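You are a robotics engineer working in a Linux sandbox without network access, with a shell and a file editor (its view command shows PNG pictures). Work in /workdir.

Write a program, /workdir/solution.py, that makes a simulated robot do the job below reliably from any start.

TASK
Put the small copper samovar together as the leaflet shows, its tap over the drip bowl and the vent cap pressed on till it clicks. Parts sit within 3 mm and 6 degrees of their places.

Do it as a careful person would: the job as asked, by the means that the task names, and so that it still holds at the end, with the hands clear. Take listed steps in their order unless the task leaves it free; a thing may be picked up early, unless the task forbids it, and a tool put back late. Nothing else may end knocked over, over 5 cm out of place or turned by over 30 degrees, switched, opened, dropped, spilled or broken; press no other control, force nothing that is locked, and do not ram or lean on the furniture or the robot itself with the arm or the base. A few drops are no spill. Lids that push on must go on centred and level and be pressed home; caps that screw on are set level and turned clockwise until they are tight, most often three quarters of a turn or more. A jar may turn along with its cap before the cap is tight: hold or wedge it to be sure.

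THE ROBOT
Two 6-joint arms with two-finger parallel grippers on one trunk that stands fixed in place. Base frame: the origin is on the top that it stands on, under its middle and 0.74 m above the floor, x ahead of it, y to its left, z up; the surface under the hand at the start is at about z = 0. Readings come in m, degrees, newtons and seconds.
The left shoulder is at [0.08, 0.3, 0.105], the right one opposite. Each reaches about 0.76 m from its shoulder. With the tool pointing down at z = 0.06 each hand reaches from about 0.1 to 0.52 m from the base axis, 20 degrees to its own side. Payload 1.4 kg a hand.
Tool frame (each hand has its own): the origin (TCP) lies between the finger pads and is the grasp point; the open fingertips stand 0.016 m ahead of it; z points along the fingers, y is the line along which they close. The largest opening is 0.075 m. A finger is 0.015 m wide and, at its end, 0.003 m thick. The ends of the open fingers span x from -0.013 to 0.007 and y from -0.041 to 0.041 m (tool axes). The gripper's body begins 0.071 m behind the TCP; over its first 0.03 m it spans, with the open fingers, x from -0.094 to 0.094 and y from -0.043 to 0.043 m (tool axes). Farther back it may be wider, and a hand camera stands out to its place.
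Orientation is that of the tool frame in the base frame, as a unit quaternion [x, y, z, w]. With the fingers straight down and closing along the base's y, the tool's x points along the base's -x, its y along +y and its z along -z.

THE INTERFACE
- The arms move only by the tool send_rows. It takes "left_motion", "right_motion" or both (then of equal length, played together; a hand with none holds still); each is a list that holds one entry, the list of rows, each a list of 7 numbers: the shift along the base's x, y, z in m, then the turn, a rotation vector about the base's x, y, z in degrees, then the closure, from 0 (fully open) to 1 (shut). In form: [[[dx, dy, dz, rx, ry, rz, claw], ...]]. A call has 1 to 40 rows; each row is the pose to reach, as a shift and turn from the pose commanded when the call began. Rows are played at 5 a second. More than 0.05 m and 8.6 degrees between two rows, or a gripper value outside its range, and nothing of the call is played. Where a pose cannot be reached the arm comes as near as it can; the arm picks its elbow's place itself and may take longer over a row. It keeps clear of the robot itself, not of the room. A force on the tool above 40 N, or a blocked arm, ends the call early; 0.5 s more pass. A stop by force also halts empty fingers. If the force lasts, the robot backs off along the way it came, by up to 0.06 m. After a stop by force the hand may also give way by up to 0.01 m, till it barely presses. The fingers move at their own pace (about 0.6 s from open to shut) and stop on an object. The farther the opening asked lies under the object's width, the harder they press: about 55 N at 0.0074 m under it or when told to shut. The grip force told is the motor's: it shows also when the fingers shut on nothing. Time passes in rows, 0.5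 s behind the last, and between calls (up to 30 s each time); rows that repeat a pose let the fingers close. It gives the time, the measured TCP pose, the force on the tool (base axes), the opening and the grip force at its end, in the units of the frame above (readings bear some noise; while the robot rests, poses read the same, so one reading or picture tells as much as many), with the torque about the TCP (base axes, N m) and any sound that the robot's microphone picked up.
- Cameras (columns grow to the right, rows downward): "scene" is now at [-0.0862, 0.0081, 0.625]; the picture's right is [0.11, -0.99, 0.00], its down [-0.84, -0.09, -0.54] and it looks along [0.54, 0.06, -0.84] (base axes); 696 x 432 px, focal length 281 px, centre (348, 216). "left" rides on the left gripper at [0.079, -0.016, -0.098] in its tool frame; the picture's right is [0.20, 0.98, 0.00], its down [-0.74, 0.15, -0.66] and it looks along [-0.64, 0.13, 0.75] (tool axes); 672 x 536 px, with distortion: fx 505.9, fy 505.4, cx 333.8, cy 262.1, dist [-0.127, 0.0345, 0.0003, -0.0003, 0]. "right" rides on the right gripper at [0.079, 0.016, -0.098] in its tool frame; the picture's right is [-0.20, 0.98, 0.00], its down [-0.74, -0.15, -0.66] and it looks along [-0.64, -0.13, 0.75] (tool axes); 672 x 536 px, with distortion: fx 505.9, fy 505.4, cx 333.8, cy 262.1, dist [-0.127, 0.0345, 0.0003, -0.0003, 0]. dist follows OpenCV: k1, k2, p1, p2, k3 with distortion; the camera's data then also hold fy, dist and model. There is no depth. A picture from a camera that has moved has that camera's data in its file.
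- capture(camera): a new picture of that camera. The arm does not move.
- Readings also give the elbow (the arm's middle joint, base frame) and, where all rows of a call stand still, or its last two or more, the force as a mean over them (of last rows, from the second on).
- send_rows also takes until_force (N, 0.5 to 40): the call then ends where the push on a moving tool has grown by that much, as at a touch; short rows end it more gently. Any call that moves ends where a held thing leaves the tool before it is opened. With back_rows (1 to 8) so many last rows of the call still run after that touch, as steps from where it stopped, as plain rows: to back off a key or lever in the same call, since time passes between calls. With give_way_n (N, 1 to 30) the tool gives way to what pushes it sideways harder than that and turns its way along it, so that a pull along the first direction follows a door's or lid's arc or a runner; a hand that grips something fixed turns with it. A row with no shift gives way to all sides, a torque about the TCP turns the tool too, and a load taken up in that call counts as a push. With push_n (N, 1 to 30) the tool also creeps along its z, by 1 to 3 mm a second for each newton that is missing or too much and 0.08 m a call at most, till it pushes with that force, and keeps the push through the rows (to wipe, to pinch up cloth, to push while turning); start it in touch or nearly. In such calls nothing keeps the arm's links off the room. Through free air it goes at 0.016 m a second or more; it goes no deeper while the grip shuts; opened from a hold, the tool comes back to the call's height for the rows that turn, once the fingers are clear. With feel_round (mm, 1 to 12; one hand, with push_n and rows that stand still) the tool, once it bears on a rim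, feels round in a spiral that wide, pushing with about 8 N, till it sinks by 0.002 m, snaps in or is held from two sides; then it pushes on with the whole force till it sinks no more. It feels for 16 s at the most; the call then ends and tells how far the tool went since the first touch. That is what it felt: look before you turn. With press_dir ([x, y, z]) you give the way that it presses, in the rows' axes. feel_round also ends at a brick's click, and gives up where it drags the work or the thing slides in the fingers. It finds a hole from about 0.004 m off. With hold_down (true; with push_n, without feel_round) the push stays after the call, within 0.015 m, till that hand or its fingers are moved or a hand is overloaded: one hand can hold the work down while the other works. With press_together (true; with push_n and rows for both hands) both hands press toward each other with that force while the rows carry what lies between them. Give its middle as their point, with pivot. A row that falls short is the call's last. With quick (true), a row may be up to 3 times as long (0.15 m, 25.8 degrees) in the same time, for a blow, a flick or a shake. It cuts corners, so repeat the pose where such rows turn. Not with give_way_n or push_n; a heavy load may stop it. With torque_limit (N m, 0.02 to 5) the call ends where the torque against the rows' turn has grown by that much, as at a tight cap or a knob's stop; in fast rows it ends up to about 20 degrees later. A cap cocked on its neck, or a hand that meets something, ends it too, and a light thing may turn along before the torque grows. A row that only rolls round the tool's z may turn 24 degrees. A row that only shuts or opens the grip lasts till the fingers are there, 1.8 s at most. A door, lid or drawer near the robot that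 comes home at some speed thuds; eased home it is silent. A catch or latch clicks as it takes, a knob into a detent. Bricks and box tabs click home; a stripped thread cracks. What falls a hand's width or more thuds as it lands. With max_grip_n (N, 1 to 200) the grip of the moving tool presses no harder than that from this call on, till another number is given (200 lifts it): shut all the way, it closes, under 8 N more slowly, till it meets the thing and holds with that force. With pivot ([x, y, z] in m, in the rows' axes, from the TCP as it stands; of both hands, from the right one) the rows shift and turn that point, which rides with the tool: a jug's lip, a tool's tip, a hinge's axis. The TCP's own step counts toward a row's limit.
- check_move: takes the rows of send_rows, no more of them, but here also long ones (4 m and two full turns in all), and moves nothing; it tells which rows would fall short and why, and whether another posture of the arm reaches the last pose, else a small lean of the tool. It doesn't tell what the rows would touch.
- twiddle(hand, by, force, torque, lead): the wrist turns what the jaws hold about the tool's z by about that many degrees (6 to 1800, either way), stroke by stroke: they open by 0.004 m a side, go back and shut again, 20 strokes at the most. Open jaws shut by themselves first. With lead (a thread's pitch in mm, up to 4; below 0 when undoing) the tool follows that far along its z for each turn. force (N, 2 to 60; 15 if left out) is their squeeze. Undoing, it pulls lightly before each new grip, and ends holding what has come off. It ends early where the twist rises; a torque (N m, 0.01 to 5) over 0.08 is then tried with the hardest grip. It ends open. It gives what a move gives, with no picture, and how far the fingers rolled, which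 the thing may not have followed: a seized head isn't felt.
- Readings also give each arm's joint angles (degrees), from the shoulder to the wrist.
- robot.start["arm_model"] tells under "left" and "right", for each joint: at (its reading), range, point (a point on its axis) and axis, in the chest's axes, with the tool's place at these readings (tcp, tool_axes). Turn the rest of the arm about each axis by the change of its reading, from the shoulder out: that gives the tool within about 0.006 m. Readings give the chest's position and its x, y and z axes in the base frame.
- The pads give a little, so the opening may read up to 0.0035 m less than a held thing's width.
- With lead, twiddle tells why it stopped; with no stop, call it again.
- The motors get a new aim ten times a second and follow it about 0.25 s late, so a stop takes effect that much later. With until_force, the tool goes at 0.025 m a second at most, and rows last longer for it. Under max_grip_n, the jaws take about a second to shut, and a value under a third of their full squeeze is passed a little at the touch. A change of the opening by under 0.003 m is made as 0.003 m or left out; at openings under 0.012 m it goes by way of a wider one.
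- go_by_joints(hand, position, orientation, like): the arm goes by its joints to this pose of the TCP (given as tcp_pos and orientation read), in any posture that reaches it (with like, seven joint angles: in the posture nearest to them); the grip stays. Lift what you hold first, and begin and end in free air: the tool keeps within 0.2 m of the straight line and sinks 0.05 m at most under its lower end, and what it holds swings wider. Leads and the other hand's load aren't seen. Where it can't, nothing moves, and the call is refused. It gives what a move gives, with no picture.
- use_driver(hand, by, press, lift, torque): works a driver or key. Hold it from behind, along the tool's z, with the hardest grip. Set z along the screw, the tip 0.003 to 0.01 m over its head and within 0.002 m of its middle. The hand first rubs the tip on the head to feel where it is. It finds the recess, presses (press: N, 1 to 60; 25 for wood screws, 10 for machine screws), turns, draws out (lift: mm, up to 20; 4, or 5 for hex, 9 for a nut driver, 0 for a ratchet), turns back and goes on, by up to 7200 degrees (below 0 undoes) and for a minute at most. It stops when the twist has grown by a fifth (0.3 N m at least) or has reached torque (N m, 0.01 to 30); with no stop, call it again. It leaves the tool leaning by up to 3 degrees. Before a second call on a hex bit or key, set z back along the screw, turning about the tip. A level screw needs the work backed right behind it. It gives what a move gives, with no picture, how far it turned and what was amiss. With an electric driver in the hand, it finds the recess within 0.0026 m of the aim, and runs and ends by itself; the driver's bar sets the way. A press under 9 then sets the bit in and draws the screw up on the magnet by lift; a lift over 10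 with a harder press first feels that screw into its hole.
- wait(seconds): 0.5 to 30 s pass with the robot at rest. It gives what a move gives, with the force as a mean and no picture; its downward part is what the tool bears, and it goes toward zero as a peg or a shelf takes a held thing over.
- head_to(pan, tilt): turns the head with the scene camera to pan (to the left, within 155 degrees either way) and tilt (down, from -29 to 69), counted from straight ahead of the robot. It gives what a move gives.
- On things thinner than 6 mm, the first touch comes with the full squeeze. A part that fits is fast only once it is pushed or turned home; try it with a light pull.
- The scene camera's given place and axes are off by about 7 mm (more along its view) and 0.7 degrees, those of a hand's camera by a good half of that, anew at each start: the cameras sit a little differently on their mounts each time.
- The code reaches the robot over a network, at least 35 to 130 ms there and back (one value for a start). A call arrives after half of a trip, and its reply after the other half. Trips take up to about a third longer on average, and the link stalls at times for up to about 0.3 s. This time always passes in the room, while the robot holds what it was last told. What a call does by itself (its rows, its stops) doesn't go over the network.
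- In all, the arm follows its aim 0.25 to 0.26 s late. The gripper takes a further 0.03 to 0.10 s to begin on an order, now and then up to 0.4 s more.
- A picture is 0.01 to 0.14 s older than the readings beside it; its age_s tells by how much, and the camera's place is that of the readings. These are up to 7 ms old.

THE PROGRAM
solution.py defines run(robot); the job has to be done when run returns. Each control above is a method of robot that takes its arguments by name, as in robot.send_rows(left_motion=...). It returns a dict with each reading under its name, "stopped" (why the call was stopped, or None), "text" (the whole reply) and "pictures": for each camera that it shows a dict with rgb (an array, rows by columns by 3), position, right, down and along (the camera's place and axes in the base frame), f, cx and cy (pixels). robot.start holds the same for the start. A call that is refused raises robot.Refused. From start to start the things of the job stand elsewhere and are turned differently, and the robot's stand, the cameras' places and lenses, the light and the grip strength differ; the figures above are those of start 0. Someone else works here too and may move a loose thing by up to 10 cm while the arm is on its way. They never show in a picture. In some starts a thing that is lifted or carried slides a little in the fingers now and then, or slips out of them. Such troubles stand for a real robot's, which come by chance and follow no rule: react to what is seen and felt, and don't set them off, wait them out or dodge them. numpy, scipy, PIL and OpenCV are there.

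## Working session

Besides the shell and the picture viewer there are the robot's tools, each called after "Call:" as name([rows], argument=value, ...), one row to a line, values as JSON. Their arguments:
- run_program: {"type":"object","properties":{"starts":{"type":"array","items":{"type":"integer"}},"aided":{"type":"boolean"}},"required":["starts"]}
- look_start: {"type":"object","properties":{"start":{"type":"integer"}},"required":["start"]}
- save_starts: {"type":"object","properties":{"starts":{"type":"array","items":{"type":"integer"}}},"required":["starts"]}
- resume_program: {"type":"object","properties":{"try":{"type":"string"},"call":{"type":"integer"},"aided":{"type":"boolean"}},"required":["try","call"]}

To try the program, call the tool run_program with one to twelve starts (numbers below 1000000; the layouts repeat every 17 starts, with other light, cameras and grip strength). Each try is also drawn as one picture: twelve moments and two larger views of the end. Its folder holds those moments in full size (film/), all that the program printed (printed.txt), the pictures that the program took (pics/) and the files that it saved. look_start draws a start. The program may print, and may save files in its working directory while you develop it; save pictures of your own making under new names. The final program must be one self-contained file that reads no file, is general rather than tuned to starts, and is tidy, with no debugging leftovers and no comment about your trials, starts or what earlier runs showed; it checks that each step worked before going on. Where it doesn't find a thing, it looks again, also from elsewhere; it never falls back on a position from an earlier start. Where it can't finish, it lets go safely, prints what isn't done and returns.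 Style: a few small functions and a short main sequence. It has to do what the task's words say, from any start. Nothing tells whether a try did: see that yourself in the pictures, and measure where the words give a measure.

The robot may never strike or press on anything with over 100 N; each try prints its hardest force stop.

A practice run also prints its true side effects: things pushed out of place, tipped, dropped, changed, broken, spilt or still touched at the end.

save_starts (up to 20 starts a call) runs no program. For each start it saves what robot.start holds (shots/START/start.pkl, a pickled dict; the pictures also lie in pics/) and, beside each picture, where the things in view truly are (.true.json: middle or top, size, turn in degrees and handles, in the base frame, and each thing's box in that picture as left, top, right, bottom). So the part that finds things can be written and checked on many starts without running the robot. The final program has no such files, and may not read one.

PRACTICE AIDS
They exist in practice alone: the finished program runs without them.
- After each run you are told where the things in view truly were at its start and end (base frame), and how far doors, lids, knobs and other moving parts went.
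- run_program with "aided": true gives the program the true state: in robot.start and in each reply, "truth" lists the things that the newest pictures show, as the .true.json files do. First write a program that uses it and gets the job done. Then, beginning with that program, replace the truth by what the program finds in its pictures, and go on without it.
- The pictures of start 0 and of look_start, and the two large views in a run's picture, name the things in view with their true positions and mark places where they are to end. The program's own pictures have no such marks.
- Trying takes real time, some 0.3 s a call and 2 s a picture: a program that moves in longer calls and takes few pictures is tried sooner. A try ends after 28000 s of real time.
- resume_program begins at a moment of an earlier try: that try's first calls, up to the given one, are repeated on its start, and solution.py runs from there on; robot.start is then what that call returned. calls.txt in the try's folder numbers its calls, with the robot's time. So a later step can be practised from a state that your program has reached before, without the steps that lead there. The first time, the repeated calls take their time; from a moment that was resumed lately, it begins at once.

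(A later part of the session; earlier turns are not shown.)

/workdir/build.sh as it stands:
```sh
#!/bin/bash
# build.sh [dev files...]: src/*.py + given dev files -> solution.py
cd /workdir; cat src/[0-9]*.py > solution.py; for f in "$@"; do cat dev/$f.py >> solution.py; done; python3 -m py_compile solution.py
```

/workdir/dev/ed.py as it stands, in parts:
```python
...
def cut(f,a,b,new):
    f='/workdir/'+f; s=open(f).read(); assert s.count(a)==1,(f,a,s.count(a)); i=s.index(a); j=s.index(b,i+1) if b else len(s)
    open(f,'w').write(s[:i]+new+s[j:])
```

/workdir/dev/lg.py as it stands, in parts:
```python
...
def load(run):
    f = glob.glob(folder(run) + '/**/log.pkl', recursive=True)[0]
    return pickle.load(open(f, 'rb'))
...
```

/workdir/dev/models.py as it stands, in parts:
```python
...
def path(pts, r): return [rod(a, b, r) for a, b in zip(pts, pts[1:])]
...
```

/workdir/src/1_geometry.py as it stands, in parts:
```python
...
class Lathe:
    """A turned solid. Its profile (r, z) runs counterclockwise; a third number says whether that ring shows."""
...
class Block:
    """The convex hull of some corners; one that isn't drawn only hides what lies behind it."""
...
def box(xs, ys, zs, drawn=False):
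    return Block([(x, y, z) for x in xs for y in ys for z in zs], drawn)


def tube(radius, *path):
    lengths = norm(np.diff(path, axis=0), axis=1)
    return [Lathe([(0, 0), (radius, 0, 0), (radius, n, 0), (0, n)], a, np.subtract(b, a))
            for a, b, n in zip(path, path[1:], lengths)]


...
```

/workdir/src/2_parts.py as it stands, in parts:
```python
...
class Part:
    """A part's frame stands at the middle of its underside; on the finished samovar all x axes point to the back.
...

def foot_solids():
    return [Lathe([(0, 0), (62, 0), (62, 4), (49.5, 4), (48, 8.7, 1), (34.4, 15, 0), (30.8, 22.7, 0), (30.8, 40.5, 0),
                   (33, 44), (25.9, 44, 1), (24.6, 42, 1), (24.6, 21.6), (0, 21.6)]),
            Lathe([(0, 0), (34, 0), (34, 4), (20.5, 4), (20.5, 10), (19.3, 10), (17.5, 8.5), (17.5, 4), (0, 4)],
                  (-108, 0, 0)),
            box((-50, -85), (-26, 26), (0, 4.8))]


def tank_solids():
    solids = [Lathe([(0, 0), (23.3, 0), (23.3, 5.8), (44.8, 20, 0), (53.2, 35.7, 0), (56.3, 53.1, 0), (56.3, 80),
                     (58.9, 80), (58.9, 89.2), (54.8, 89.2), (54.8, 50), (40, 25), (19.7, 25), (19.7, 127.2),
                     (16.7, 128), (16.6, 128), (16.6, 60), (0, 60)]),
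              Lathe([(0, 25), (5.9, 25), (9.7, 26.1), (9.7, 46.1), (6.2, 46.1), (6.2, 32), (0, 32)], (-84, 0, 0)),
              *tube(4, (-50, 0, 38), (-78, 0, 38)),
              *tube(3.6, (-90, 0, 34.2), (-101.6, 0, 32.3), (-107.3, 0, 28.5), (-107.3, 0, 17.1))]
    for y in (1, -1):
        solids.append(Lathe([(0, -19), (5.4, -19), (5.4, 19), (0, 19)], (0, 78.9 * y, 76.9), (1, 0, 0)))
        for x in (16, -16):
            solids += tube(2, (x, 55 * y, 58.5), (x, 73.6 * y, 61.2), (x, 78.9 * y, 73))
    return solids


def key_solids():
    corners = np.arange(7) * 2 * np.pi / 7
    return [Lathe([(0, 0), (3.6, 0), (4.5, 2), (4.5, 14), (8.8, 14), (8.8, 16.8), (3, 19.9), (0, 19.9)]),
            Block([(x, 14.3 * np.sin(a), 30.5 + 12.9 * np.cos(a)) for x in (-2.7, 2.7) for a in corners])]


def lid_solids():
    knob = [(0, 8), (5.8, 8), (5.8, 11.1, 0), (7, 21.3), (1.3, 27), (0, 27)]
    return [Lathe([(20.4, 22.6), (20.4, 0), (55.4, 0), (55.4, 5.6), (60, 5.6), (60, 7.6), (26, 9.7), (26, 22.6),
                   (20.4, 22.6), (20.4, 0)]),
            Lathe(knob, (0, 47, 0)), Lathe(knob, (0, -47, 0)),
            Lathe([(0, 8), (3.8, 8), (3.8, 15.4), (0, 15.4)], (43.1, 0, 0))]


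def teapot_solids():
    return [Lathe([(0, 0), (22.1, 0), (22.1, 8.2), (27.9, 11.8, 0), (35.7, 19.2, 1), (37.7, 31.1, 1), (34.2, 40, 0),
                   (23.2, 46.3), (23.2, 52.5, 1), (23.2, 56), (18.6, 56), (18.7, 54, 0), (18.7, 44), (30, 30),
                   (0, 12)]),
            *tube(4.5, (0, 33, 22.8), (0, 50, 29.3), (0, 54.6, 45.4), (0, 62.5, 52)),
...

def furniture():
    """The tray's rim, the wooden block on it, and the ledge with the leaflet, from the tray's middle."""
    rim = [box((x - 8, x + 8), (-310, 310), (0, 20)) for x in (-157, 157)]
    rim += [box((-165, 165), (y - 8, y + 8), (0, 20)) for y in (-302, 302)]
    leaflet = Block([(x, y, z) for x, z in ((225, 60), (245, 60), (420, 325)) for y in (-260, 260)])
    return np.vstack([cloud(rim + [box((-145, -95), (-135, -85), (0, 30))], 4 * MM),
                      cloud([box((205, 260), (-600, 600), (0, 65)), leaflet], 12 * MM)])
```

```bash
cd /workdir; cat dev/shapes.py; cat dev/shapes.json; cat dev/lg.py dev/ov.py dev/ed.py
```

```text
from lg import *
import json
class Pm(dict):
    def __call__(s, name, v): return s.setdefault(name, float(v))
def foot(p):
    t=p('t',4)
    return [Lathe([(0,0),(p('R',62),0),(p('R',62),t),(p('r1',49.5),t),(p('r1b',48),p('z1',8.7),1),(p('r2',34.4),p('z2',15),0),(p('r3',30.8),p('z3',22.7),0),(p('r3',30.8),p('z4',40.5),0),(p('r5',33),p('top',44)),(p('r6',25.9),p('top',44),1),(p('r7',24.6),p('z7',42),1),(p('r7',24.6),22),(0,22)]),
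            Lathe([(0,0),(p('B',34),0),(p('B',34),t),(p('b1',20.5),t),(p('b1',20.5),p('bz',10)),(p('b2',19.3),p('bz',10)),(p('b3',17.5),p('bz3',8.5)),(p('b3',17.5),t),(0,t)],(-p('x',108),0,0)),
            box((-50,-85),(-26,26),(0,4.8))]
def grate(p):
    return [Lathe([(0,0),(p('R',23),0),(p('R',23),p('t',4.3)),(p('r',6.1),p('t',4.3)),(p('r',6.1),p('z',20.8)),(p('r2',5),p('top',23)),(0,p('top',23))])]
def bowl(p):
    return [Lathe([(0,0),(p('r0',16),0),(p('r0',16),p('z0',6)),(p('r',27),p('z1',14)),(p('r',27),p('top',25.5)),(p('ri',24.4),p('top',25.5)),(p('ri',24.4),p('z2',12.1)),(0,10)])]
def tank(p):
    x=-p('tx',84); zt=p('tz',46.1); hy=p('hy',78.9); hz=p('hz',76.9); hw=p('hw',19)
    out=[Lathe([(0,0),(p('r0',23.3),0),(p('r0',23.3),p('z0',8)),(p('r1',44.8),p('z1',20),0),(p('r2',53.2),p('z2',35.7),0),(p('r3',56.3),p('z3',53.1),0),(p('r3',56.3),p('z4',80)),(p('r5',58.9),p('z4',80)),(p('r5',58.9),p('z5',89.2)),(p('r6',54.8),p('z5',89.2)),(p('r6',54.8),50),(40,25),(p('rc',19.7),25),(p('rc',19.7),p('zc',125.5),0),(p('rc2',18),p('top',128),0),(p('rc3',16.6),p('top',128)),(p('rc3',16.6),60),(0,60)]),
         Lathe([(0,p('t2',26)),(p('tr',9.7),p('t2',26)),(p('tr',9.7),zt),(p('ti',6.2),zt,1),(p('tj',4.8),p('tzj',44.5),1),(p('tj',4.8),32),(0,32)],(x,0,0))]
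    out+=tube(p('pr',4),(-50,0,p('pz',38)),(x+6,0,p('pz',38)))
    out+=tube(p('sr',3.6),(x-6,0,p('s0',34.2)),(-p('s1',101.6),0,p('s2',32.3)),(-p('s3',107.3),0,p('s4',28.5)),(-p('s3',107.3),0,p('s5',17.1)))
    for g in (1,-1):
        out+=[Lathe([(0,-hw),(p('hr',5.4),-hw),(p('hr',5.4),hw),(0,hw)],(0,g*hy,hz),(1,0,0))]
        for e in (1,-1): out+=tube(p('ar',2),(e*p('ax',16),g*53,p('az',56.5)),(e*p('ax',16),g*p('ay',73.6),p('az2',59.5)),(e*p('ax',16),g*hy,73))
    return out
def key(p):
    r=p('hr',14.3); c=p('hc',30.5); t=p('ht',2.7); a=np.arange(7)*2*np.pi/7
    return [Lathe([(0,0),(p('r0',3.6),0),(p('r',4.5),p('z0',2)),(p('r',4.5),p('z1',14)),(p('rc',8.8),p('z1',14)),(p('rc',8.8),p('z2',16.8)),(3,p('z3',19.9)),(0,p('z3',19.9))]),
            Block([(x,r*np.sin(b),c+p('hv',12.9)*np.cos(b)) for x in (-t,t) for b in a])]
def lid(p):
    knob=[(0,8),(p('k0',2.5),8),(p('ka',6),p('kz0',15),0),(p('k1',7),p('kz1',21)),(p('k2',3),p('kt',26)),(0,p('kt',26))]
    return [Lathe([(p('ri',20.4),p('zt',22.6)),(p('ri',20.4),0),(p('r0',54),0),(p('r0',54),p('z0',5)),(p('R',60),p('z0',5)),(p('R',60),p('z1',7.6)),(p('rc',26),p('z2',9.7)),(p('rc',26),p('zt',22.6)),(p('ri',20.4),p('zt',22.6)),(p('ri',20.4),0)]),
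            Lathe(knob,(0,p('ky',47),0)),Lathe(knob,(0,-p('ky',47),0)),
            Lathe([(0,8),(p('vr',3.8),8),(p('vr',3.8),p('vz',15.4)),(0,p('vz',15.4))],(p('vx',43.1),0,0))]
def cap(p):
    return [Lathe([(0,0),(p('r',7.6),0),(p('r',7.6),p('z',13.8)),(p('r2',2.9),p('top',18)),(0,p('top',18))])]
def crown(p):
    return [Lathe([(p('ri',16.5),p('zl',28)),(p('ri',16.5),20),(21.4,20),(21.4,0),(p('r0',26.1),0),(p('r0',26.1),p('z0',19.7),0),(p('r',30.1),p('z1',25.6)),(p('r',30.1),p('top',36)),(p('r2',25.1),p('top',36)),(p('r3',23.2),p('z3',34)),(p('r3',23.2),p('zl',28)),(p('ri',16.5),p('zl',28)),(p('ri',16.5),20)])]
def pot(p):
    out=[Lathe([(0,0),(p('r0',22.1),0),(p('r0',22.1),p('z0',8.2)),(p('r1',32),p('z1',15),0),(p('r2',36.5),p('z2',24.5),1),(p('r3',37),p('z3',33),1),(p('r4',33.5),p('z4',40),0),(p('rn',23.2),p('z5',46.3)),(p('rn',23.2),p('z6',51.8),1),(p('rn',23.2),p('z7',55),1),(p('rn',23.2),p('top',56),0),(p('ri',19.3),p('top',56)),(p('ri2',18.3),54,0),(p('ri2',18.3),p('zi2',44)),(30,30),(0,12)])]
    out+=tube(p('sr',4.5),(0,33,p('s0',22.8)),(0,p('s1',50),p('s2',29.3)),(0,p('s3',54.6),p('s4',45.4)),(0,p('s5',62.5),p('s6',52)))
    out+=tube(p('hr',3.9),(0,-28,p('h0',41.9)),(0,-p('h1',51.6),p('h2',46.3)),(0,-p('h3',59),p('h4',41.5)),(0,-p('h5',60.8),p('h6',30.4)),(0,-p('h7',54.8),p('h8',21.9)),(0,-33,p('h9',18.1)))
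    return out
def infuser(p):
    return [Lathe([(0,0),(p('r0',16.4),0),(p('r',17.8),p('z0',1.2)),(p('r',17.8),p('z1',29.9)),(p('R',23),p('z1',29.9)),(p('R',23),p('top',39)),(p('r2',16.1),p('top',39)),(p('ri',14.8),p('z2',36.3)),(p('ri',14.8),p('z3',2.7)),(0,p('z3',2.7))])]
def top(p):
    return [Lathe([(0,0),(p('r0',12.2),0),(p('r0',12.2),p('z0',6.1)),(p('R',23),p('z0',6.1)),(p('R',23),p('z1',7.9)),(p('k0',5.1),p('z2',11.3)),(p('k1',6.8),p('z3',22.8)),(p('k2',4),p('top',26)),(0,p('top',26))])]
MAKE=dict(zip(PARTS,[foot,grate,bowl,tank,key,lid,cap,crown,pot,infuser,top]))
def params():
    try: P={n:Pm(v) for n,v in json.load(open('/workdir/dev/shapes.json')).items()}
    except FileNotFoundError: P={n:Pm() for n in MAKE}
    for n in MAKE: MAKE[n](P[n])
    return P
def install(P):
    for n in MAKE: PARTS[n].solids=MAKE[n](P[n])
{"foot": {"t": 3.237853232759122, "R": 62.06005555557602, "r1": 49.21501514842884, "r1b": 47.97401871041613, "z1": 8.078859399433032, "r2": 34.21480255906451, "z2": 14.918807827908644, "r3": 31.197762307170077, "z3": 21.782527249336265, "z4": 41.091773017320335, "r5": 33.05548157220163, "top": 43.40162746457377, "r6": 25.824301699857436, "r7": 24.328122737729664, "z7": 41.552180005198665, "B": 33.93843296295781, "b1": 20.256703976327447, "bz": 9.108084976606087, "b2": 19.848017958989953, "b3": 17.603607874495495, "bz3": 7.541635896432629, "x": 108.0813178726997}, "grate": {"R": 22.874090792867204, "t": 3.8349291017721447, "r": 6.032859412108205, "z": 20.822573724290418, "r2": 5.0244900077485335, "top": 21.930053745416508}, "drip bowl": {"r0": 15.774999880955937, "z0": 6.790194327071046, "r": 26.94446830300225, "z1": 13.417600977411047, "top": 25.338822735779075, "ri": 24.378388685099207, "z2": 12.599137090108893}, "tank": {"tx": 83.84997811750173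, "tz": 45.144187114435326, "hy": 78.87763197542323, "hz": 76.73402311770104, "hw": 19.0135347420904, "r0": 24.219379929241974, "z0": 5.033891757866487, "r1": 44.220120510804385, "z1": 19.269112869126683, "r2": 53.372067883358234, "z2": 35.914867033352174, "r3": 56.14283700329851, "z3": 53.02361311925827, "z4": 79.15773687456897, "r5": 58.62944941031394, "z5": 89.45278407065267, "r6": 54.868335122984, "rc": 19.834895025045977, "zc": 125.52881834105725, "rc2": 16.728590521439695, "top": 127.5632432061949, "rc3": 16.71729869744413, "t2": 25.304860298984668, "tr": 9.769565223785552, "ti": 6.179414675978606, "tj": 4.992325532799267, "tzj": 43.70164491535597, "pr": 3.916021476066018, "pz": 36.1484200646204, "sr": 3.6925990080129254, "s0": 33.26807368465925, "s1": 101.57793153038666, "s2": 30.86984304794311, "s3": 107.24353762141865, "s4": 27.883495765013596, "s5": 16.20221386605119, "hr": 5.4870498887217645, "ar": 2.2044440104604326, "ax": 16.94769749210335, "az": 55.119051771532966, "ay": 74.62264357400802, "az2": 59.68489667142165}, "tap key": {"hr": 14.620918334856116, "hc": 30.77650768906992, "ht": 2.834405530370891, "r0": 3.6431138246040233, "r": 4.450529358699205, "z0": 1.7968406264662495, "z1": 13.898425360018045, "rc": 8.901086369088159, "z2": 16.857363816945323, "z3": 19.89962646258182, "hv": 12.638086418394712}, "lid": {"k0": 2.444564357776977, "ka": 6.721904472507653, "kz0": 15.785114669066058, "k1": 6.967815271376445, "kz1": 22.143520547323828, "k2": 2.8475138634953963, "kt": 26.34476396229147, "ri": 20.47430685255346, "zt": 23.35166085748404, "r0": 50.79440842279138, "z0": 5.3611399306337635, "R": 59.92523573910337, "z1": 8.358876854049674, "rc": 25.963660879309067, "z2": 10.364291820021066, "ky": 46.96101970855463, "vr": 3.9568743368381516, "vz": 16.69552678330635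, "vx": 43.05381414193742}, "vent cap": {"r": 7.6024198962284935, "z": 13.839660178590327, "r2": 2.9931506700953183, "top": 17.909314671706223}, "crown": {"ri": 16.24028260879518, "zl": 27.941539145009962, "r0": 25.75635627466464, "z0": 19.92247529855509, "r": 29.8128036119807, "z1": 25.976924335804895, "top": 35.87560822427011, "r2": 24.77468606016204, "r3": 22.99066959333738, "z3": 33.79662647627624}, "teapot": {"r0": 22.033992936414972, "z0": 7.6811389942026445, "r1": 30.64732062036849, "z1": 15.317513083623389, "r2": 36.6588049621837, "z2": 22.968687013359453, "r3": 36.57062772887233, "z3": 31.404942791312568, "r4": 34.00060710936527, "z4": 39.30808564310262, "rn": 22.987366505331096, "z5": 45.304896095064336, "z6": 51.231247743913784, "z7": 54.57226271842088, "top": 55.38199905090569, "ri": 19.63401354440316, "ri2": 18.504731170903344, "zi2": 43.5595065553287, "sr": 4.4489868450647565, "s0": 22.277426017057557, "s1": 49.70113398945322, "s2": 29.6038262858561, "s3": 54.29339532881557, "s4": 45.26494546888651, "s5": 61.96327483258173, "s6": 51.306767034051354, "hr": 3.9250699044467066, "h0": 40.951882251564975, "h1": 51.49349144922053, "h2": 45.276884740952944, "h3": 58.8852354108145, "h4": 40.28570189005272, "h5": 60.226492636243464, "h6": 29.505082136206887, "h7": 55.07790446000184, "h8": 21.50750172500668, "h9": 17.399859573732353}, "infuser": {"r0": 17.106768779593363, "r": 17.772942397801792, "z0": 0.6242519931006087, "z1": 29.35551853531677, "R": 22.9622262484631, "top": 38.43995894392429, "r2": 16.001009887845207, "ri": 14.80061678437305, "z2": 36.17340106299236, "z3": 2.7}, "teapot lid": {"r0": 13.487141078145871, "z0": 5.555494860938439, "R": 22.94411489584494, "z1": 7.5731472307157635, "k0": 5.796615243591653, "z2": 12.98738628531855, "k1": 6.80409009215211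, "z3": 22.520575739800925, "k2": 3.9344724762599514, "top": 25.502544284522145}}"""log tools: load(run) ; python3 dev/lg.py run [see|play|all] [from] [to]"""
import sys, glob, pickle, os
sys.path.insert(0, '/workdir')
import numpy as np, cv2
src = ''.join(open(f).read() for f in sorted(glob.glob('/workdir/src/[0-9]*.py')))
exec(src)
exec(open('/workdir/dev/tail.py').read().split('class Spy')[0])
def fmt(v, n=1): return '[' + ' '.join('%.*f' % (n, x) for x in np.ravel(v)) + ']'
def folder(run):
    return run if os.path.isdir(run) else sorted(glob.glob('/workdir/runs/*%s*' % run))[-1]
def load(run):
    f = glob.glob(folder(run) + '/**/log.pkl', recursive=True)[0]
    return pickle.load(open(f, 'rb'))
def unpack(p):
    p = dict(p); p['rgb'] = cv2.imdecode(p['rgb'], 1); return p
PARTS = {p.name: p for p in samovar()}
def pictures(L):
    """yields (call, eye name, picture, [see notes])"""
    out = []; last = {}
    for e in L:
        if e[0] == 'call':
            for c, p in e[4]['pictures'].items():
                if e[2] == 'capture' or e[2] == 'start':
                    last[c] = (e[1], c, p, []); out.append(last[c])
        elif e[2] == 'see': last[e[3]['eye']][3].append(e[3])
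    return out
def overlay(p, notes, scale=2, crop=None, guess=False):
    pic = unpack(p); v = View(pic)
    im = cv2.resize(pic['rgb'][..., ::-1].copy(), None, fx=scale, fy=scale, interpolation=cv2.INTER_CUBIC)
    box = None
    for n in notes:
        part = PARTS[n['part']]
        screens = [(PARTS[s].solids if s != 'hand' else finger_solids(n['opening']), T) for s, T in n['screens']]
        for T, col in ([(n['guess'], (255, 0, 0))] if guess or not n['ok'] else []) + [(n['fit'][1], (0, 255, 0) if n['ok'] else (0, 0, 255))]:
            pts, ways = v.outline(part.solids, T, screens, 3)
            if len(pts):
                px = v.project(apply(T, pts))
                for u in (px + .5) * scale - .5: cv2.circle(im, (int(u[0] * 16), int(u[1] * 16)), 10, col, -1, cv2.LINE_AA, 4)
                if crop == n['part']: box = px.min(0), px.max(0)
    if box is not None:
        c, r = (box[0] + box[1]) / 2 * scale, ((box[1] - box[0]).max() / 2 + 25) * scale
        im = cv2.resize(cv2.getRectSubPix(im, (int(2 * r), int(2 * r)), tuple(map(float, c))), (480, 480), interpolation=cv2.INTER_AREA)
    return im
if __name__ == '__main__':
    L = load(sys.argv[1]); what = sys.argv[2] if len(sys.argv) > 2 else 'all'
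    a, b = (int(sys.argv[3]) if len(sys.argv) > 3 else 0), (int(sys.argv[4]) if len(sys.argv) > 4 else 10 ** 6)
    for e in L:
        if not a <= e[1] <= b: continue
        if e[0] == 'call':
            if e[4].get('stopped'): print(e[1], 'STOPPED', e[4]['stopped'])
            snd = [l for l in (e[4].get('text') or '').split('\n') if 'sound' in l.lower() or 'heard' in l.lower()]
            if snd: print(e[1], 'SOUND', snd)
            continue
        tag, n = e[2], e[3]
        if tag == 'see' and what in ('all', 'see'):
            inn = twist(inv(n['guess']) @ n['fit'][1]); sd = np.sqrt(np.diag(n['S']))
            t = n['truth']; d = ''
            if t and not n['held']:
                d = 'est-true ' + fmt((n['where'][:3, 3] - true_pose(t)[:3, 3]) / MM)
            print(e[1], ' see', n['eye'][0], n['part'], 'HELD' if n['held'] else '', 'ok' if n['ok'] else 'FAIL', '%.2f' % n['fit'][0], 'inn', fmt(inn[:3] / MM), fmt(inn[3:] / DEG), 'sd', fmt(sd[:3] / MM), 'MOVED' if n['moved'] else '', d)
        elif tag == 'play' and what in ('all', 'play'):
            lag = np.r_[n['reading'][:3, 3] - n['aim'][:3, 3], twist(n['reading'] @ inv(n['aim']))[3:]]
            print(e[1], ' play', n['arm'][0], 'tool', fmt(n['tool'][:3, 3] / MM), 'lag', fmt(lag[:3] / MM), fmt(lag[3:] / DEG), 'F', fmt(n['force']), 'open %.1f' % (n['opening'] / MM), ('load ' + fmt(n['load'][:3, 3] / MM) + ' tilt %.1f' % (tilt_of(n['load']) / DEG)) if n['load'] is not None else '')
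        elif tag[0] == '>': print(e[1], tag, n['part'])
        elif tag not in ('see', 'play') and tag[0] != '<': print(e[1], tag, n)
"""ov.py run out calls(comma) [crop part] : overlays"""
from lg import *
L = load(sys.argv[1]); calls = [int(c) for c in sys.argv[3].split(',')]; crop = sys.argv[4] if len(sys.argv) > 4 else None
ims = []
for c, eye, p, notes in pictures(L):
    if c in calls:
        im = overlay(p, notes, 4 if crop else (2 if len(calls) == 1 else 1), crop)
        if crop and im.shape[0] != 480: im = cv2.resize(im, (480, 480), interpolation=cv2.INTER_AREA)
        if eye != 'scene': im = im[::-1, ::-1].copy()
        cv2.putText(im, '%d %s' % (c, eye), (5, 20), 0, .6, (255, 255, 0), 2); ims.append(im)
cols = min(len(ims), 3 if crop else 2); h, w = max(i.shape[0] for i in ims), max(i.shape[1] for i in ims)
out = np.zeros((-(-len(ims) // cols) * h, cols * w, 3), np.uint8)
for k, im in enumerate(ims): out[k // cols * h:k // cols * h + im.shape[0], k % cols * w:k % cols * w + im.shape[1]] = im
cv2.imwrite(sys.argv[2], out)
def sub(f,*pairs):
    f='/workdir/'+f; s=open(f).read()
    for a,b in zip(pairs[::2],pairs[1::2]):
        assert s.count(a)==1,(f,a,s.count(a)); s=s.replace(a,b)
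    open(f,'w').write(s)
def cut(f,a,b,new):
    f='/workdir/'+f; s=open(f).read(); assert s.count(a)==1,(f,a,s.count(a)); i=s.index(a); j=s.index(b,i+1) if b else len(s)
    open(f,'w').write(s[:i]+new+s[j:])
```

```bash
cd /workdir; ls shots | tr '\n' ' '; ls shots/2 shots/2/pics; cat dev/mont.py | head -30; cat dev/plansim.py; cat show_true.py; python3 -c "
import json;d=json.load(open('shots/2/pics/000_scene.true.json'));print(json.dumps(d)[:2500])"
```

```text
0 1 10 11 12 13 14 15 16 2 3 4 5 6 7 8 9 shots/2:
pics
start.pkl

shots/2/pics:
000_left.json
000_left.png
000_left.true.json
000_right.json
000_right.png
000_right.true.json
000_scene.json
000_scene.png
000_scene.true.json
import cv2,sys,numpy as np
# mont.py out cols scale [r] files...
out,cols,scale=sys.argv[1],int(sys.argv[2]),float(sys.argv[3]); fs=sys.argv[4:]
rot=fs[0]=='r'
if rot: fs=fs[1:]
ims=[]
for f in fs:
    im=cv2.imread(f)
    if rot and 'scene' not in f: im=im[::-1,::-1].copy()
    im=cv2.resize(im,None,fx=scale,fy=scale,interpolation=cv2.INTER_AREA if scale<1 else cv2.INTER_CUBIC)
    cv2.putText(im,f.split('/')[-1][:-4],(3,14),0,.5,(0,0,255),1); ims.append(im)
H=max(i.shape[0] for i in ims);W=max(i.shape[1] for i in ims)
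rows=(len(ims)+cols-1)//cols
M=np.zeros((rows*H,cols*W,3),np.uint8)
for k,i in enumerate(ims): M[k//cols*H:k//cols*H+i.shape[0],k%cols*W:k%cols*W+i.shape[1]]=i
cv2.imwrite(out,M)
import sys,pickle,json,time; sys.path.insert(0,'/workdir')
from solution import *
class R: pass
def make(s):
    r=R(); r.start=pickle.load(open(f'/workdir/shots/{s}/start.pkl','rb')); job=Job(r)
    TRUTH.clear()
    for cam in ('left','right','scene'):
        for t in json.load(open(f'/workdir/shots/{s}/pics/000_{cam}.true.json'))['things']: TRUTH[NAMES.get(t['name'],t['name'])]=t
    job.planner.tray=pose(np.r_[TRUTH['green tray']['centre'][:2],0])
    for p in job.parts:
        if p.name in TRUTH:
            T=true_pose(TRUTH[p.name]); T[2,3]=job.planner.floor(T[:,3]); p.T=T if p.folds<24 else pose(T[:3,3])
    for a in job.arms: a.q=job.parking(a); a.reading=a.tool()
    return job
if __name__=='__main__':
  for s in map(int,sys.argv[1].split(',')):
    job=make(s); pl=job.planner; out=[]; t0=time.time()
    for a in job.arms: assert len(job.viewpoints(a,apply(job.foot.T,np.array([-.03,0,.02]))[0],5))==5
    for p in job.parts[1:]:
        if p.T is None: p.T=p.home(); p.seated=True; out.append(p.name[:5]+':?'); continue
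        txt=p.name[:8]+':'
        try:
          for n in range(4):
            c=pl.choose_grip(p); a=job.arms[c[0]]; g=p.grips[c[1:]]; a.gap=a.opening=p.gaps[c[2]]; a.span=p.widths[c[2]]
            for o in job.arms:
                if o is not a and abs(o.q-job.parking(o)).max()>.01: pl.route(o,job.parking(o)); o.q=job.parking(o)
            v1=len(pl.route(a,a.joints(p.T@g@shift(z=-BACK))))
            a.q=a.joints(shift(z=pl.rise(p,p.T,False))@p.T@g); p.T=inv(g); p.holder=a; a.load=p; a.gap=a.opening=a.span
            h,sp=pl.choose_place(p); goal=sp if h is None else p.home()@h
            v2=len(pl.route(a,a.joints(shift(z=pl.rise(p,goal,sp is None))@goal@g)))
            a.q=a.joints(goal@g@shift(z=-BACK)); p.T=goal; p.holder=a.load=None; a.gap=a.opening=p.gaps[c[2]]
            txt+='%s%d%s'%('LR'[c[0]],PITCHES[c[1]]/DEG+.01*np.sign(PITCHES[c[1]]),'v'*(v1+v2-2))
            if sp is None: p.seated=True; break
        except Trouble as e:
            txt+=' FAIL(%s)'%e; p.T=p.home(); p.seated=True; p.holder=None
            for a in job.arms: a.load=None; a.q=job.parking(a)
        out.append(txt)
    print(s,' '.join(out),'%.0fs'%(time.time()-t0),flush=True)
import json,sys,pickle
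for s in range(17):
    t=json.load(open(f'shots/{s}/pics/000_scene.true.json'))
    print('---',s)
    for th in t['things']:
        print('  %-24s'%th['name'],th['centre'],th['size'],th['yaw'],th['tilt'],th['foot_top_z'],{k:v for k,v in th.items() if k not in('name','centre','size','yaw','tilt','foot_top_z','box')})
{"time_s": 0.0, "things": [{"name": "iron grate", "centre": [0.141, 0.206, 0.012], "size": [0.046, 0.046, 0.023], "yaw": -90.0, "tilt": 0, "foot_top_z": [0.0, 0.023], "box": [224, 288, 248, 311]}, {"name": "brass drip bowl", "centre": [0.219, 0.082, 0.019], "size": [0.056, 0.053, 0.026], "yaw": 6.0, "tilt": 0, "foot_top_z": [0.006, 0.032], "box": [285, 242, 311, 268]}, {"name": "copper samovar tank", "centre": [0.407, 0.228, 0.07], "size": [0.17, 0.171, 0.128], "yaw": -106.0, "tilt": 0, "foot_top_z": [0.006, 0.134], "box": [198, 140, 274, 217]}, {"name": "brass tap key", "centre": [0.183, -0.154, 0.028], "size": [0.029, 0.018, 0.044], "yaw": 112.0, "tilt": 0, "foot_top_z": [0.006, 0.05], "box": [408, 258, 422, 271]}, {"name": "copper samovar lid", "centre": [0.42, -0.248, 0.02], "size": [0.12, 0.12, 0.027], "yaw": 0.0, "tilt": 0, "foot_top_z": [0.006, 0.033], "box": [410, 157, 459, 197]}, {"name": "brass crown", "centre": [0.38, -0.428, 0.018], "size": [0.061, 0.061, 0.036], "yaw": 153.0, "tilt": 0, "foot_top_z": [0.0, 0.036], "box": [498, 172, 526, 199]}, {"name": "small white teapot", "centre": [0.261, -0.297, 0.034], "size": [0.13, 0.074, 0.056], "yaw": 2.0, "tilt": 0, "foot_top_z": [0.006, 0.062], "box": [456, 200, 492, 249]}, {"name": "steel tea infuser", "centre": [0.062, 0.11, 0.02], "size": [0.046, 0.046, 0.039], "yaw": -31.0, "tilt": 0, "foot_top_z": [0.0, 0.039], "box": [266, 319, 293, 348]}, {"name": "small teapot lid", "centre": [0.058, -0.15,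 0.013], "size": [0.046, 0.046, 0.026], "yaw": 34.0, "tilt": 0, "foot_top_z": [0.0, 0.026], "box": [409, 318, 434, 344]}, {"name": "brass vent cap", "centre": [0.263, -0.193, 0.015], "size": [0.016, 0.016, 0.018], "yaw": -155.0, "tilt": 0, "foot_top_z": [0.006, 0.024], "box": [420, 229, 429, 238]}, {"name": "samovar foot", "centre": [0.31, -0.04, 0.028], "size": [0.124, 0.204, 0.044], "yaw": -90.0, "tilt": 0, "foot_top_z": [0.006, 0.05], "box": [326, 184, 379, 261]}, {"name": "green tray", "centre": [0.33, -0.04, 0.01], "size": [0.62, 0.33, 0.02], "yaw": -90.0, "tilt": 0, "foot_top_z": [0.0, 0.02], "box": [206, 155, 504, 288]}, {"name": "samovar leaflet", "centre": [0.651, -0.053, 0.193], "size": [0.42, 0.193, 0.265], "yaw": -89.0, "tilt": 0, "foot_top_z": [0.06, 0.325], "box": [253, 0, 445, 132]}]}
```

View /workdir/shots/2/pics/000_scene.png

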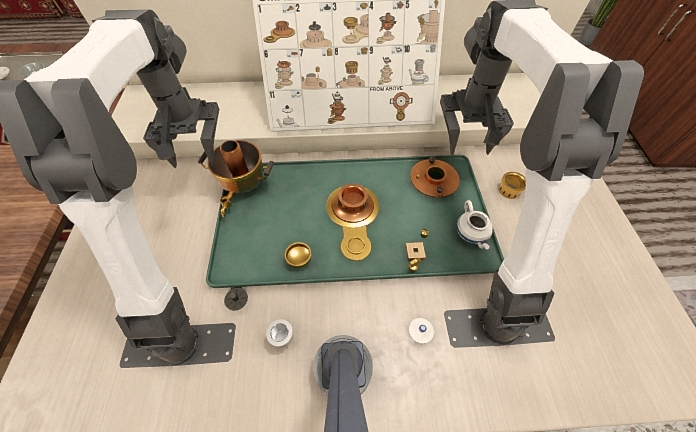

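```bash
cd /workdir/dev; cat > /tmp/e1.py <<'EOF'
import sys; sys.path.insert(0,'/workdir/dev')
from ed import *
cut('src/2_parts.py','def foot_solids():','def furniture():','''def foot_solids():
    return [Lathe([(0, 0), (62, 0), (62, 3.3), (49.2, 3.3), (48, 8.1, 1), (34.2, 14.9, 0), (31.2, 21.8, 0),
                   (31.2, 41.1, 0), (33, 43.4), (25.8, 43.4, 1), (24.3, 41.6, 1), (24.3, 22), (0, 22)]),
            Lathe([(0, 0), (34, 0), (34, 3.3), (20.3, 3.3), (20.3, 9.1), (19.8, 9.1), (17.6, 7.5), (17.6, 3.3),
                   (0, 3.3)], (-108, 0, 0)),
            box((-50, -85), (-26, 26), (0, 4.8))]


def tank_solids():
    solids = [Lathe([(0, 0), (24.2, 0), (24.2, 5), (44.2, 19.3, 0), (53.4, 35.9, 0), (56.1, 53, 0), (56.1, 79.2),
                     (58.6, 79.2), (58.6, 89.5), (54.9, 89.5), (54.9, 50), (40, 25), (19.8, 25), (19.8, 125.5, 0),
                     (16.7, 127.6, 1), (16.7, 60), (0, 60)]),
              Lathe([(0, 25.3), (9.8, 25.3), (9.8, 45.1), (6.2, 45.1, 1), (5, 43.7, 1), (5, 32), (0, 32)], (-84, 0, 0)),
              *tube(3.9, (-50, 0, 36.1), (-78, 0, 36.1)),
              *tube(3.7, (-90, 0, 33.3), (-101.6, 0, 30.9), (-107.2, 0, 27.9), (-107.2, 0, 16.2))]
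    for y in (1, -1):
        solids.append(Lathe([(0, -19), (5.5, -19), (5.5, 19), (0, 19)], (0, 78.9 * y, 76.7), (1, 0, 0)))
        for x in (17, -17):
            solids += tube(2.2, (x, 53 * y, 55.1), (x, 74.6 * y, 59.7), (x, 78.9 * y, 73))
    return solids


def key_solids():
    corners = np.arange(7) * 2 * np.pi / 7
    return [Lathe([(0, 0), (3.6, 0), (4.5, 1.8), (4.5, 14), (8.9, 14), (8.9, 16.9), (3, 19.9), (0, 19.9)]),
            Block([(x, 14.6 * np.sin(a), 30.8 + 12.6 * np.cos(a)) for x in (-2.8, 2.8) for a in corners])]


def lid_solids():
    knob = [(0, 8), (2.4, 8), (6.7, 15.8, 0), (7, 22.1), (2.8, 26.3), (0, 26.3)]
    return [Lathe([(20.5, 23.4), (20.5, 0), (54, 0), (54, 5.4), (60, 5.4), (60, 8.4), (26, 10.4), (26, 23.4),
                   (20.5, 23.4), (20.5, 0)]),
            Lathe(knob, (0, 47, 0)), Lathe(knob, (0, -47, 0)),
            Lathe([(0, 8), (4, 8), (4, 16.7), (0, 16.7)], (43, 0, 0))]


def teapot_solids():
    return [Lathe([(0, 0), (22, 0), (22, 7.7), (30.6, 15.3, 0), (36.7, 23, 1), (36.6, 31.4, 1), (34, 39.3, 0),
                   (23, 45.3), (23, 51.2, 1), (23, 54.6, 1), (23, 55.4, 0), (19.6, 55.4), (18.5, 54, 0), (18.5, 43.6),
                   (30, 30), (0, 12)]),
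            *tube(4.4, (0, 33, 22.3), (0, 49.7, 29.6), (0, 54.3, 45.3), (0, 62, 51.3)),
            *tube(3.9, (0, -28, 41), (0, -51.5, 45.3), (0, -58.9, 40.3), (0, -60.2, 29.5), (0, -55.1, 21.5),
                  (0, -33, 17.4))]


def samovar():
    """The parts in the leaflet's order."""
    foot = Part('foot', foot_solids(), folds=1)
    grate = Part('grate', [Lathe([(0, 0), (23, 0), (23, 3.8), (6, 3.8), (6, 20.8), (5, 22), (0, 22)])],
                 foot, (0, 0, 22), entry=22, width=12, tip=8)
    bowl = Part('drip bowl', [Lathe([(0, 0), (15.8, 0), (15.8, 6.8), (27, 13.4), (27, 25.3), (24.4, 25.3), (24.4, 12.6),
                                     (0, 10)])],
                foot, (-108, 0, 4), entry=6, width=54, tip=8)
    tank = Part('tank', tank_solids(), foot, (0, 0, 34), entry=10, width=39.6, tip=94, folds=1)
    key = Part('tap key', key_solids(), tank, (-84, 0, 32), entry=14, width=[28, 0, 0, 0, 0, 0, 5.6, 0, 0, 0, 0, 0],
               tip=21, folds=2)
    lid = Part('lid', lid_solids(), tank, (0, 0, 84), entry=44, width=52, tip=12, folds=1)
    cap = Part('vent cap', [Lathe([(0, 0), (7.6, 0), (7.6, 13.8), (3, 18), (0, 18)])],
               lid, (43, 0, 9), entry=8, width=15.2, tip=5)
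    crown = Part('crown', [Lathe([(16.2, 28), (16.2, 20), (21.4, 20), (21.4, 0), (25.8, 0), (25.8, 20, 0), (29.8, 26),
                                  (29.8, 35.9), (24.8, 35.9), (23, 33.8), (23, 28), (16.2, 28), (16.2, 20)])],
                 tank, (0, 0, 108), entry=20, width=59.6, tip=20)
    teapot = Part('teapot', teapot_solids(), crown, (0, 0, 28), entry=8, width=46, tip=47, folds=1)
    infuser = Part('infuser', [Lathe([(0, 0), (17.1, 0), (17.8, .6), (17.8, 29.4), (23, 29.4), (23, 38.4), (16, 38.4),
                                      (14.8, 36.2), (14.8, 2.7), (0, 2.7)])],
                   teapot, (0, 0, 26), entry=30, width=46, tip=31)
    top = Part('teapot lid', [Lathe([(0, 0), (13.5, 0), (13.5, 5.6), (23, 5.6), (23, 7.6), (5.8, 13), (6.8, 22.5),
                                     (3.9, 25.5), (0, 25.5)])],
               infuser, (0, 0, 33), entry=6, width=13.6, tip=13)
    return [foot, grate, bowl, tank, key, lid, cap, crown, teapot, infuser, top]


''')
EOF
python3 /tmp/e1.py; cd ..; ./build.sh tail aided; for s in 2 9 11 14 15 16; do python3 - <<EOF
import json
t=json.load(open('shots/$s/pics/000_scene.true.json'))
print('--- $s')
for th in t['things']:
    if 'leaflet' in th['name']: continue
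    print('  %-22s'%th['name'],th['centre'],th['yaw'],th['tilt'],th['foot_top_z'])
EOF
done; python3 dev/mont.py /tmp/m.png 2 1 shots/{9,11,14,15,16,3}/pics/000_scene.png
```

```text
--- 2
  iron grate             [0.141, 0.206, 0.012] -90.0 0 [0.0, 0.023]
  brass drip bowl        [0.219, 0.082, 0.019] 6.0 0 [0.006, 0.032]
  copper samovar tank    [0.407, 0.228, 0.07] -106.0 0 [0.006, 0.134]
  brass tap key          [0.183, -0.154, 0.028] 112.0 0 [0.006, 0.05]
  copper samovar lid     [0.42, -0.248, 0.02] 0.0 0 [0.006, 0.033]
  brass crown            [0.38, -0.428, 0.018] 153.0 0 [0.0, 0.036]
  small white teapot     [0.261, -0.297, 0.034] 2.0 0 [0.006, 0.062]
  steel tea infuser      [0.062, 0.11, 0.02] -31.0 0 [0.0, 0.039]
  small teapot lid       [0.058, -0.15, 0.013] 34.0 0 [0.0, 0.026]
  brass vent cap         [0.263, -0.193, 0.015] -155.0 0 [0.006, 0.024]
  samovar foot           [0.31, -0.04, 0.028] -90.0 0 [0.006, 0.05]
  green tray             [0.33, -0.04, 0.01] -90.0 0 [0.0, 0.02]
--- 9
  iron grate             [0.292, 0.153, 0.018] -77.0 0 [0.006, 0.029]
  brass drip bowl        [0.229, 0.356, 0.013] 31.0 0 [0.0, 0.026]
  copper samovar tank    [0.462, 0.27, 0.07] -63.0 0 [0.006, 0.134]
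  brass tap key          [0.517, -0.023, 0.028] -168.0 0 [0.006, 0.05]
  copper samovar lid     [0.46, -0.13, 0.02] -90.0 0 [0.006, 0.033]
  brass crown            [0.325, -0.371, 0.018] -21.0 0 [0.0, 0.036]
  small white teapot     [0.345, -0.205, 0.034] -90.0 0 [0.006, 0.062]
  steel tea infuser      [0.168, 0.099, 0.02] 39.0 0 [0.0, 0.039]
  small teapot lid       [0.144, -0.191, 0.013] 22.0 0 [0.0, 0.026]
  brass vent cap         [0.502, -0.228, 0.015] -92.0 0 [0.006, 0.024]
  samovar foot           [0.36, 0.01, 0.028] -90.0 0 [0.006, 0.05]
  green tray             [0.38, 0.01, 0.01] -90.0 0 [0.0, 0.02]
--- 11
  iron grate             [0.3, 0.11, 0.018] -94.0 0 [0.006, 0.029]
  brass drip bowl        [0.285, 0.187, 0.019] 138.0 0 [0.006, 0.032]
  copper samovar tank    [0.455, 0.19, 0.07] -88.0 0 [0.006, 0.134]
  brass tap key          [0.555, -0.137, 0.022] 19.0 0 [0.0, 0.044]
  copper samovar lid     [0.46, -0.13, 0.02] -90.0 0 [0.006, 0.033]
  brass crown            [0.353, -0.365, 0.018] -66.0 0 [0.0, 0.036]
  small white teapot     [0.345, -0.205, 0.034] -90.0 0 [0.006, 0.062]
  steel tea infuser      [0.151, 0.157, 0.02] 138.0 0 [0.0, 0.039]
  small teapot lid       [0.117, -0.069, 0.013] -176.0 0 [0.0, 0.026]
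  brass vent cap         [0.494, 0.002, 0.015] -140.0 0 [0.006, 0.024]
  samovar foot           [0.36, 0.01, 0.028] -90.0 0 [0.006, 0.05]
  green tray             [0.38, 0.01, 0.01] -90.0 0 [0.0, 0.02]
--- 14
  iron grate             [0.148, 0.013, 0.012] 93.0 0 [0.0, 0.023]
  brass drip bowl        [0.267, 0.358, 0.019] -149.0 0 [0.006, 0.032]
  copper samovar tank    [0.431, 0.417, 0.07] 168.0 0 [0.006, 0.134]
  brass tap key          [0.202, -0.002, 0.022] -98.0 0 [0.0, 0.044]
  copper samovar lid     [0.46, -0.03, 0.02] -90.0 0 [0.006, 0.033]
  brass crown            [0.47, -0.15, 0.024] -90.0 0 [0.006, 0.042]
  small white teapot     [0.345, -0.105, 0.034] -90.0 0 [0.006, 0.062]
  steel tea infuser      [0.185, 0.146, 0.02] 26.0 0 [0.0, 0.039]
  small teapot lid       [0.45, -0.271, 0.013] -152.0 0 [0.0, 0.026]
  brass vent cap         [0.374, 0.2, 0.015] 173.0 0 [0.006, 0.024]
  samovar foot           [0.36, 0.11, 0.028] -90.0 0 [0.006, 0.05]
  green tray             [0.38, 0.11, 0.01] -90.0 0 [0.0, 0.02]
--- 15
  iron grate             [0.161, 0.168, 0.012] -102.0 0 [0.0, 0.023]
  brass drip bowl        [0.334, 0.339, 0.019] -10.0 0 [0.006, 0.032]
  copper samovar tank    [0.475, 0.362, 0.07] 95.0 0 [0.006, 0.134]
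  brass tap key          [0.151, 0.246, 0.022] 142.0 0 [0.0, 0.044]
  copper samovar lid     [0.387, -0.035, 0.02] 88.0 0 [0.006, 0.033]
  brass crown            [0.337, -0.285, 0.018] 146.0 0 [0.0, 0.036]
  small white teapot     [0.16, 0.002, 0.028] 107.0 0 [0.0, 0.056]
  steel tea infuser      [0.476, 0.234, 0.026] -178.0 0 [0.006, 0.045]
  small teapot lid       [0.437, -0.265, 0.013] -166.0 0 [0.0, 0.026]
  brass vent cap         [0.365, -0.181, 0.015] 41.0 0 [0.006, 0.024]
  samovar foot           [0.36, 0.11, 0.028] -90.0 0 [0.006, 0.05]
  green tray             [0.38, 0.11, 0.01] -90.0 0 [0.0, 0.02]
--- 16
  iron grate             [0.164, 0.068, 0.012] 0.0 0 [0.0, 0.023]
  copper samovar tank    [0.429, 0.3, 0.07] -90.0 0 [0.006, 0.134]
  brass tap key          [0.501, 0.104, 0.028] 68.0 0 [0.006, 0.05]
  copper samovar lid     [0.46, -0.03, 0.02] -90.0 0 [0.006, 0.033]
  brass crown            [0.526, -0.235, 0.018] 88.0 0 [0.0, 0.036]
  small white teapot     [0.154, -0.046, 0.028] -106.0 0 [0.0, 0.056]
  steel tea infuser      [0.3, 0.219, 0.026] -169.0 0 [0.006, 0.045]
  small teapot lid       [0.339, -0.266, 0.013] 136.0 0 [0.0, 0.026]
  brass vent cap         [0.571, -0.073, 0.008] 84.0 90 [-0.001, 0.017]
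  samovar foot           [0.36, 0.11, 0.028] -90.0 0 [0.006, 0.05]
  green tray             [0.38, 0.11, 0.01] -90.0 0 [0.0, 0.02]
```

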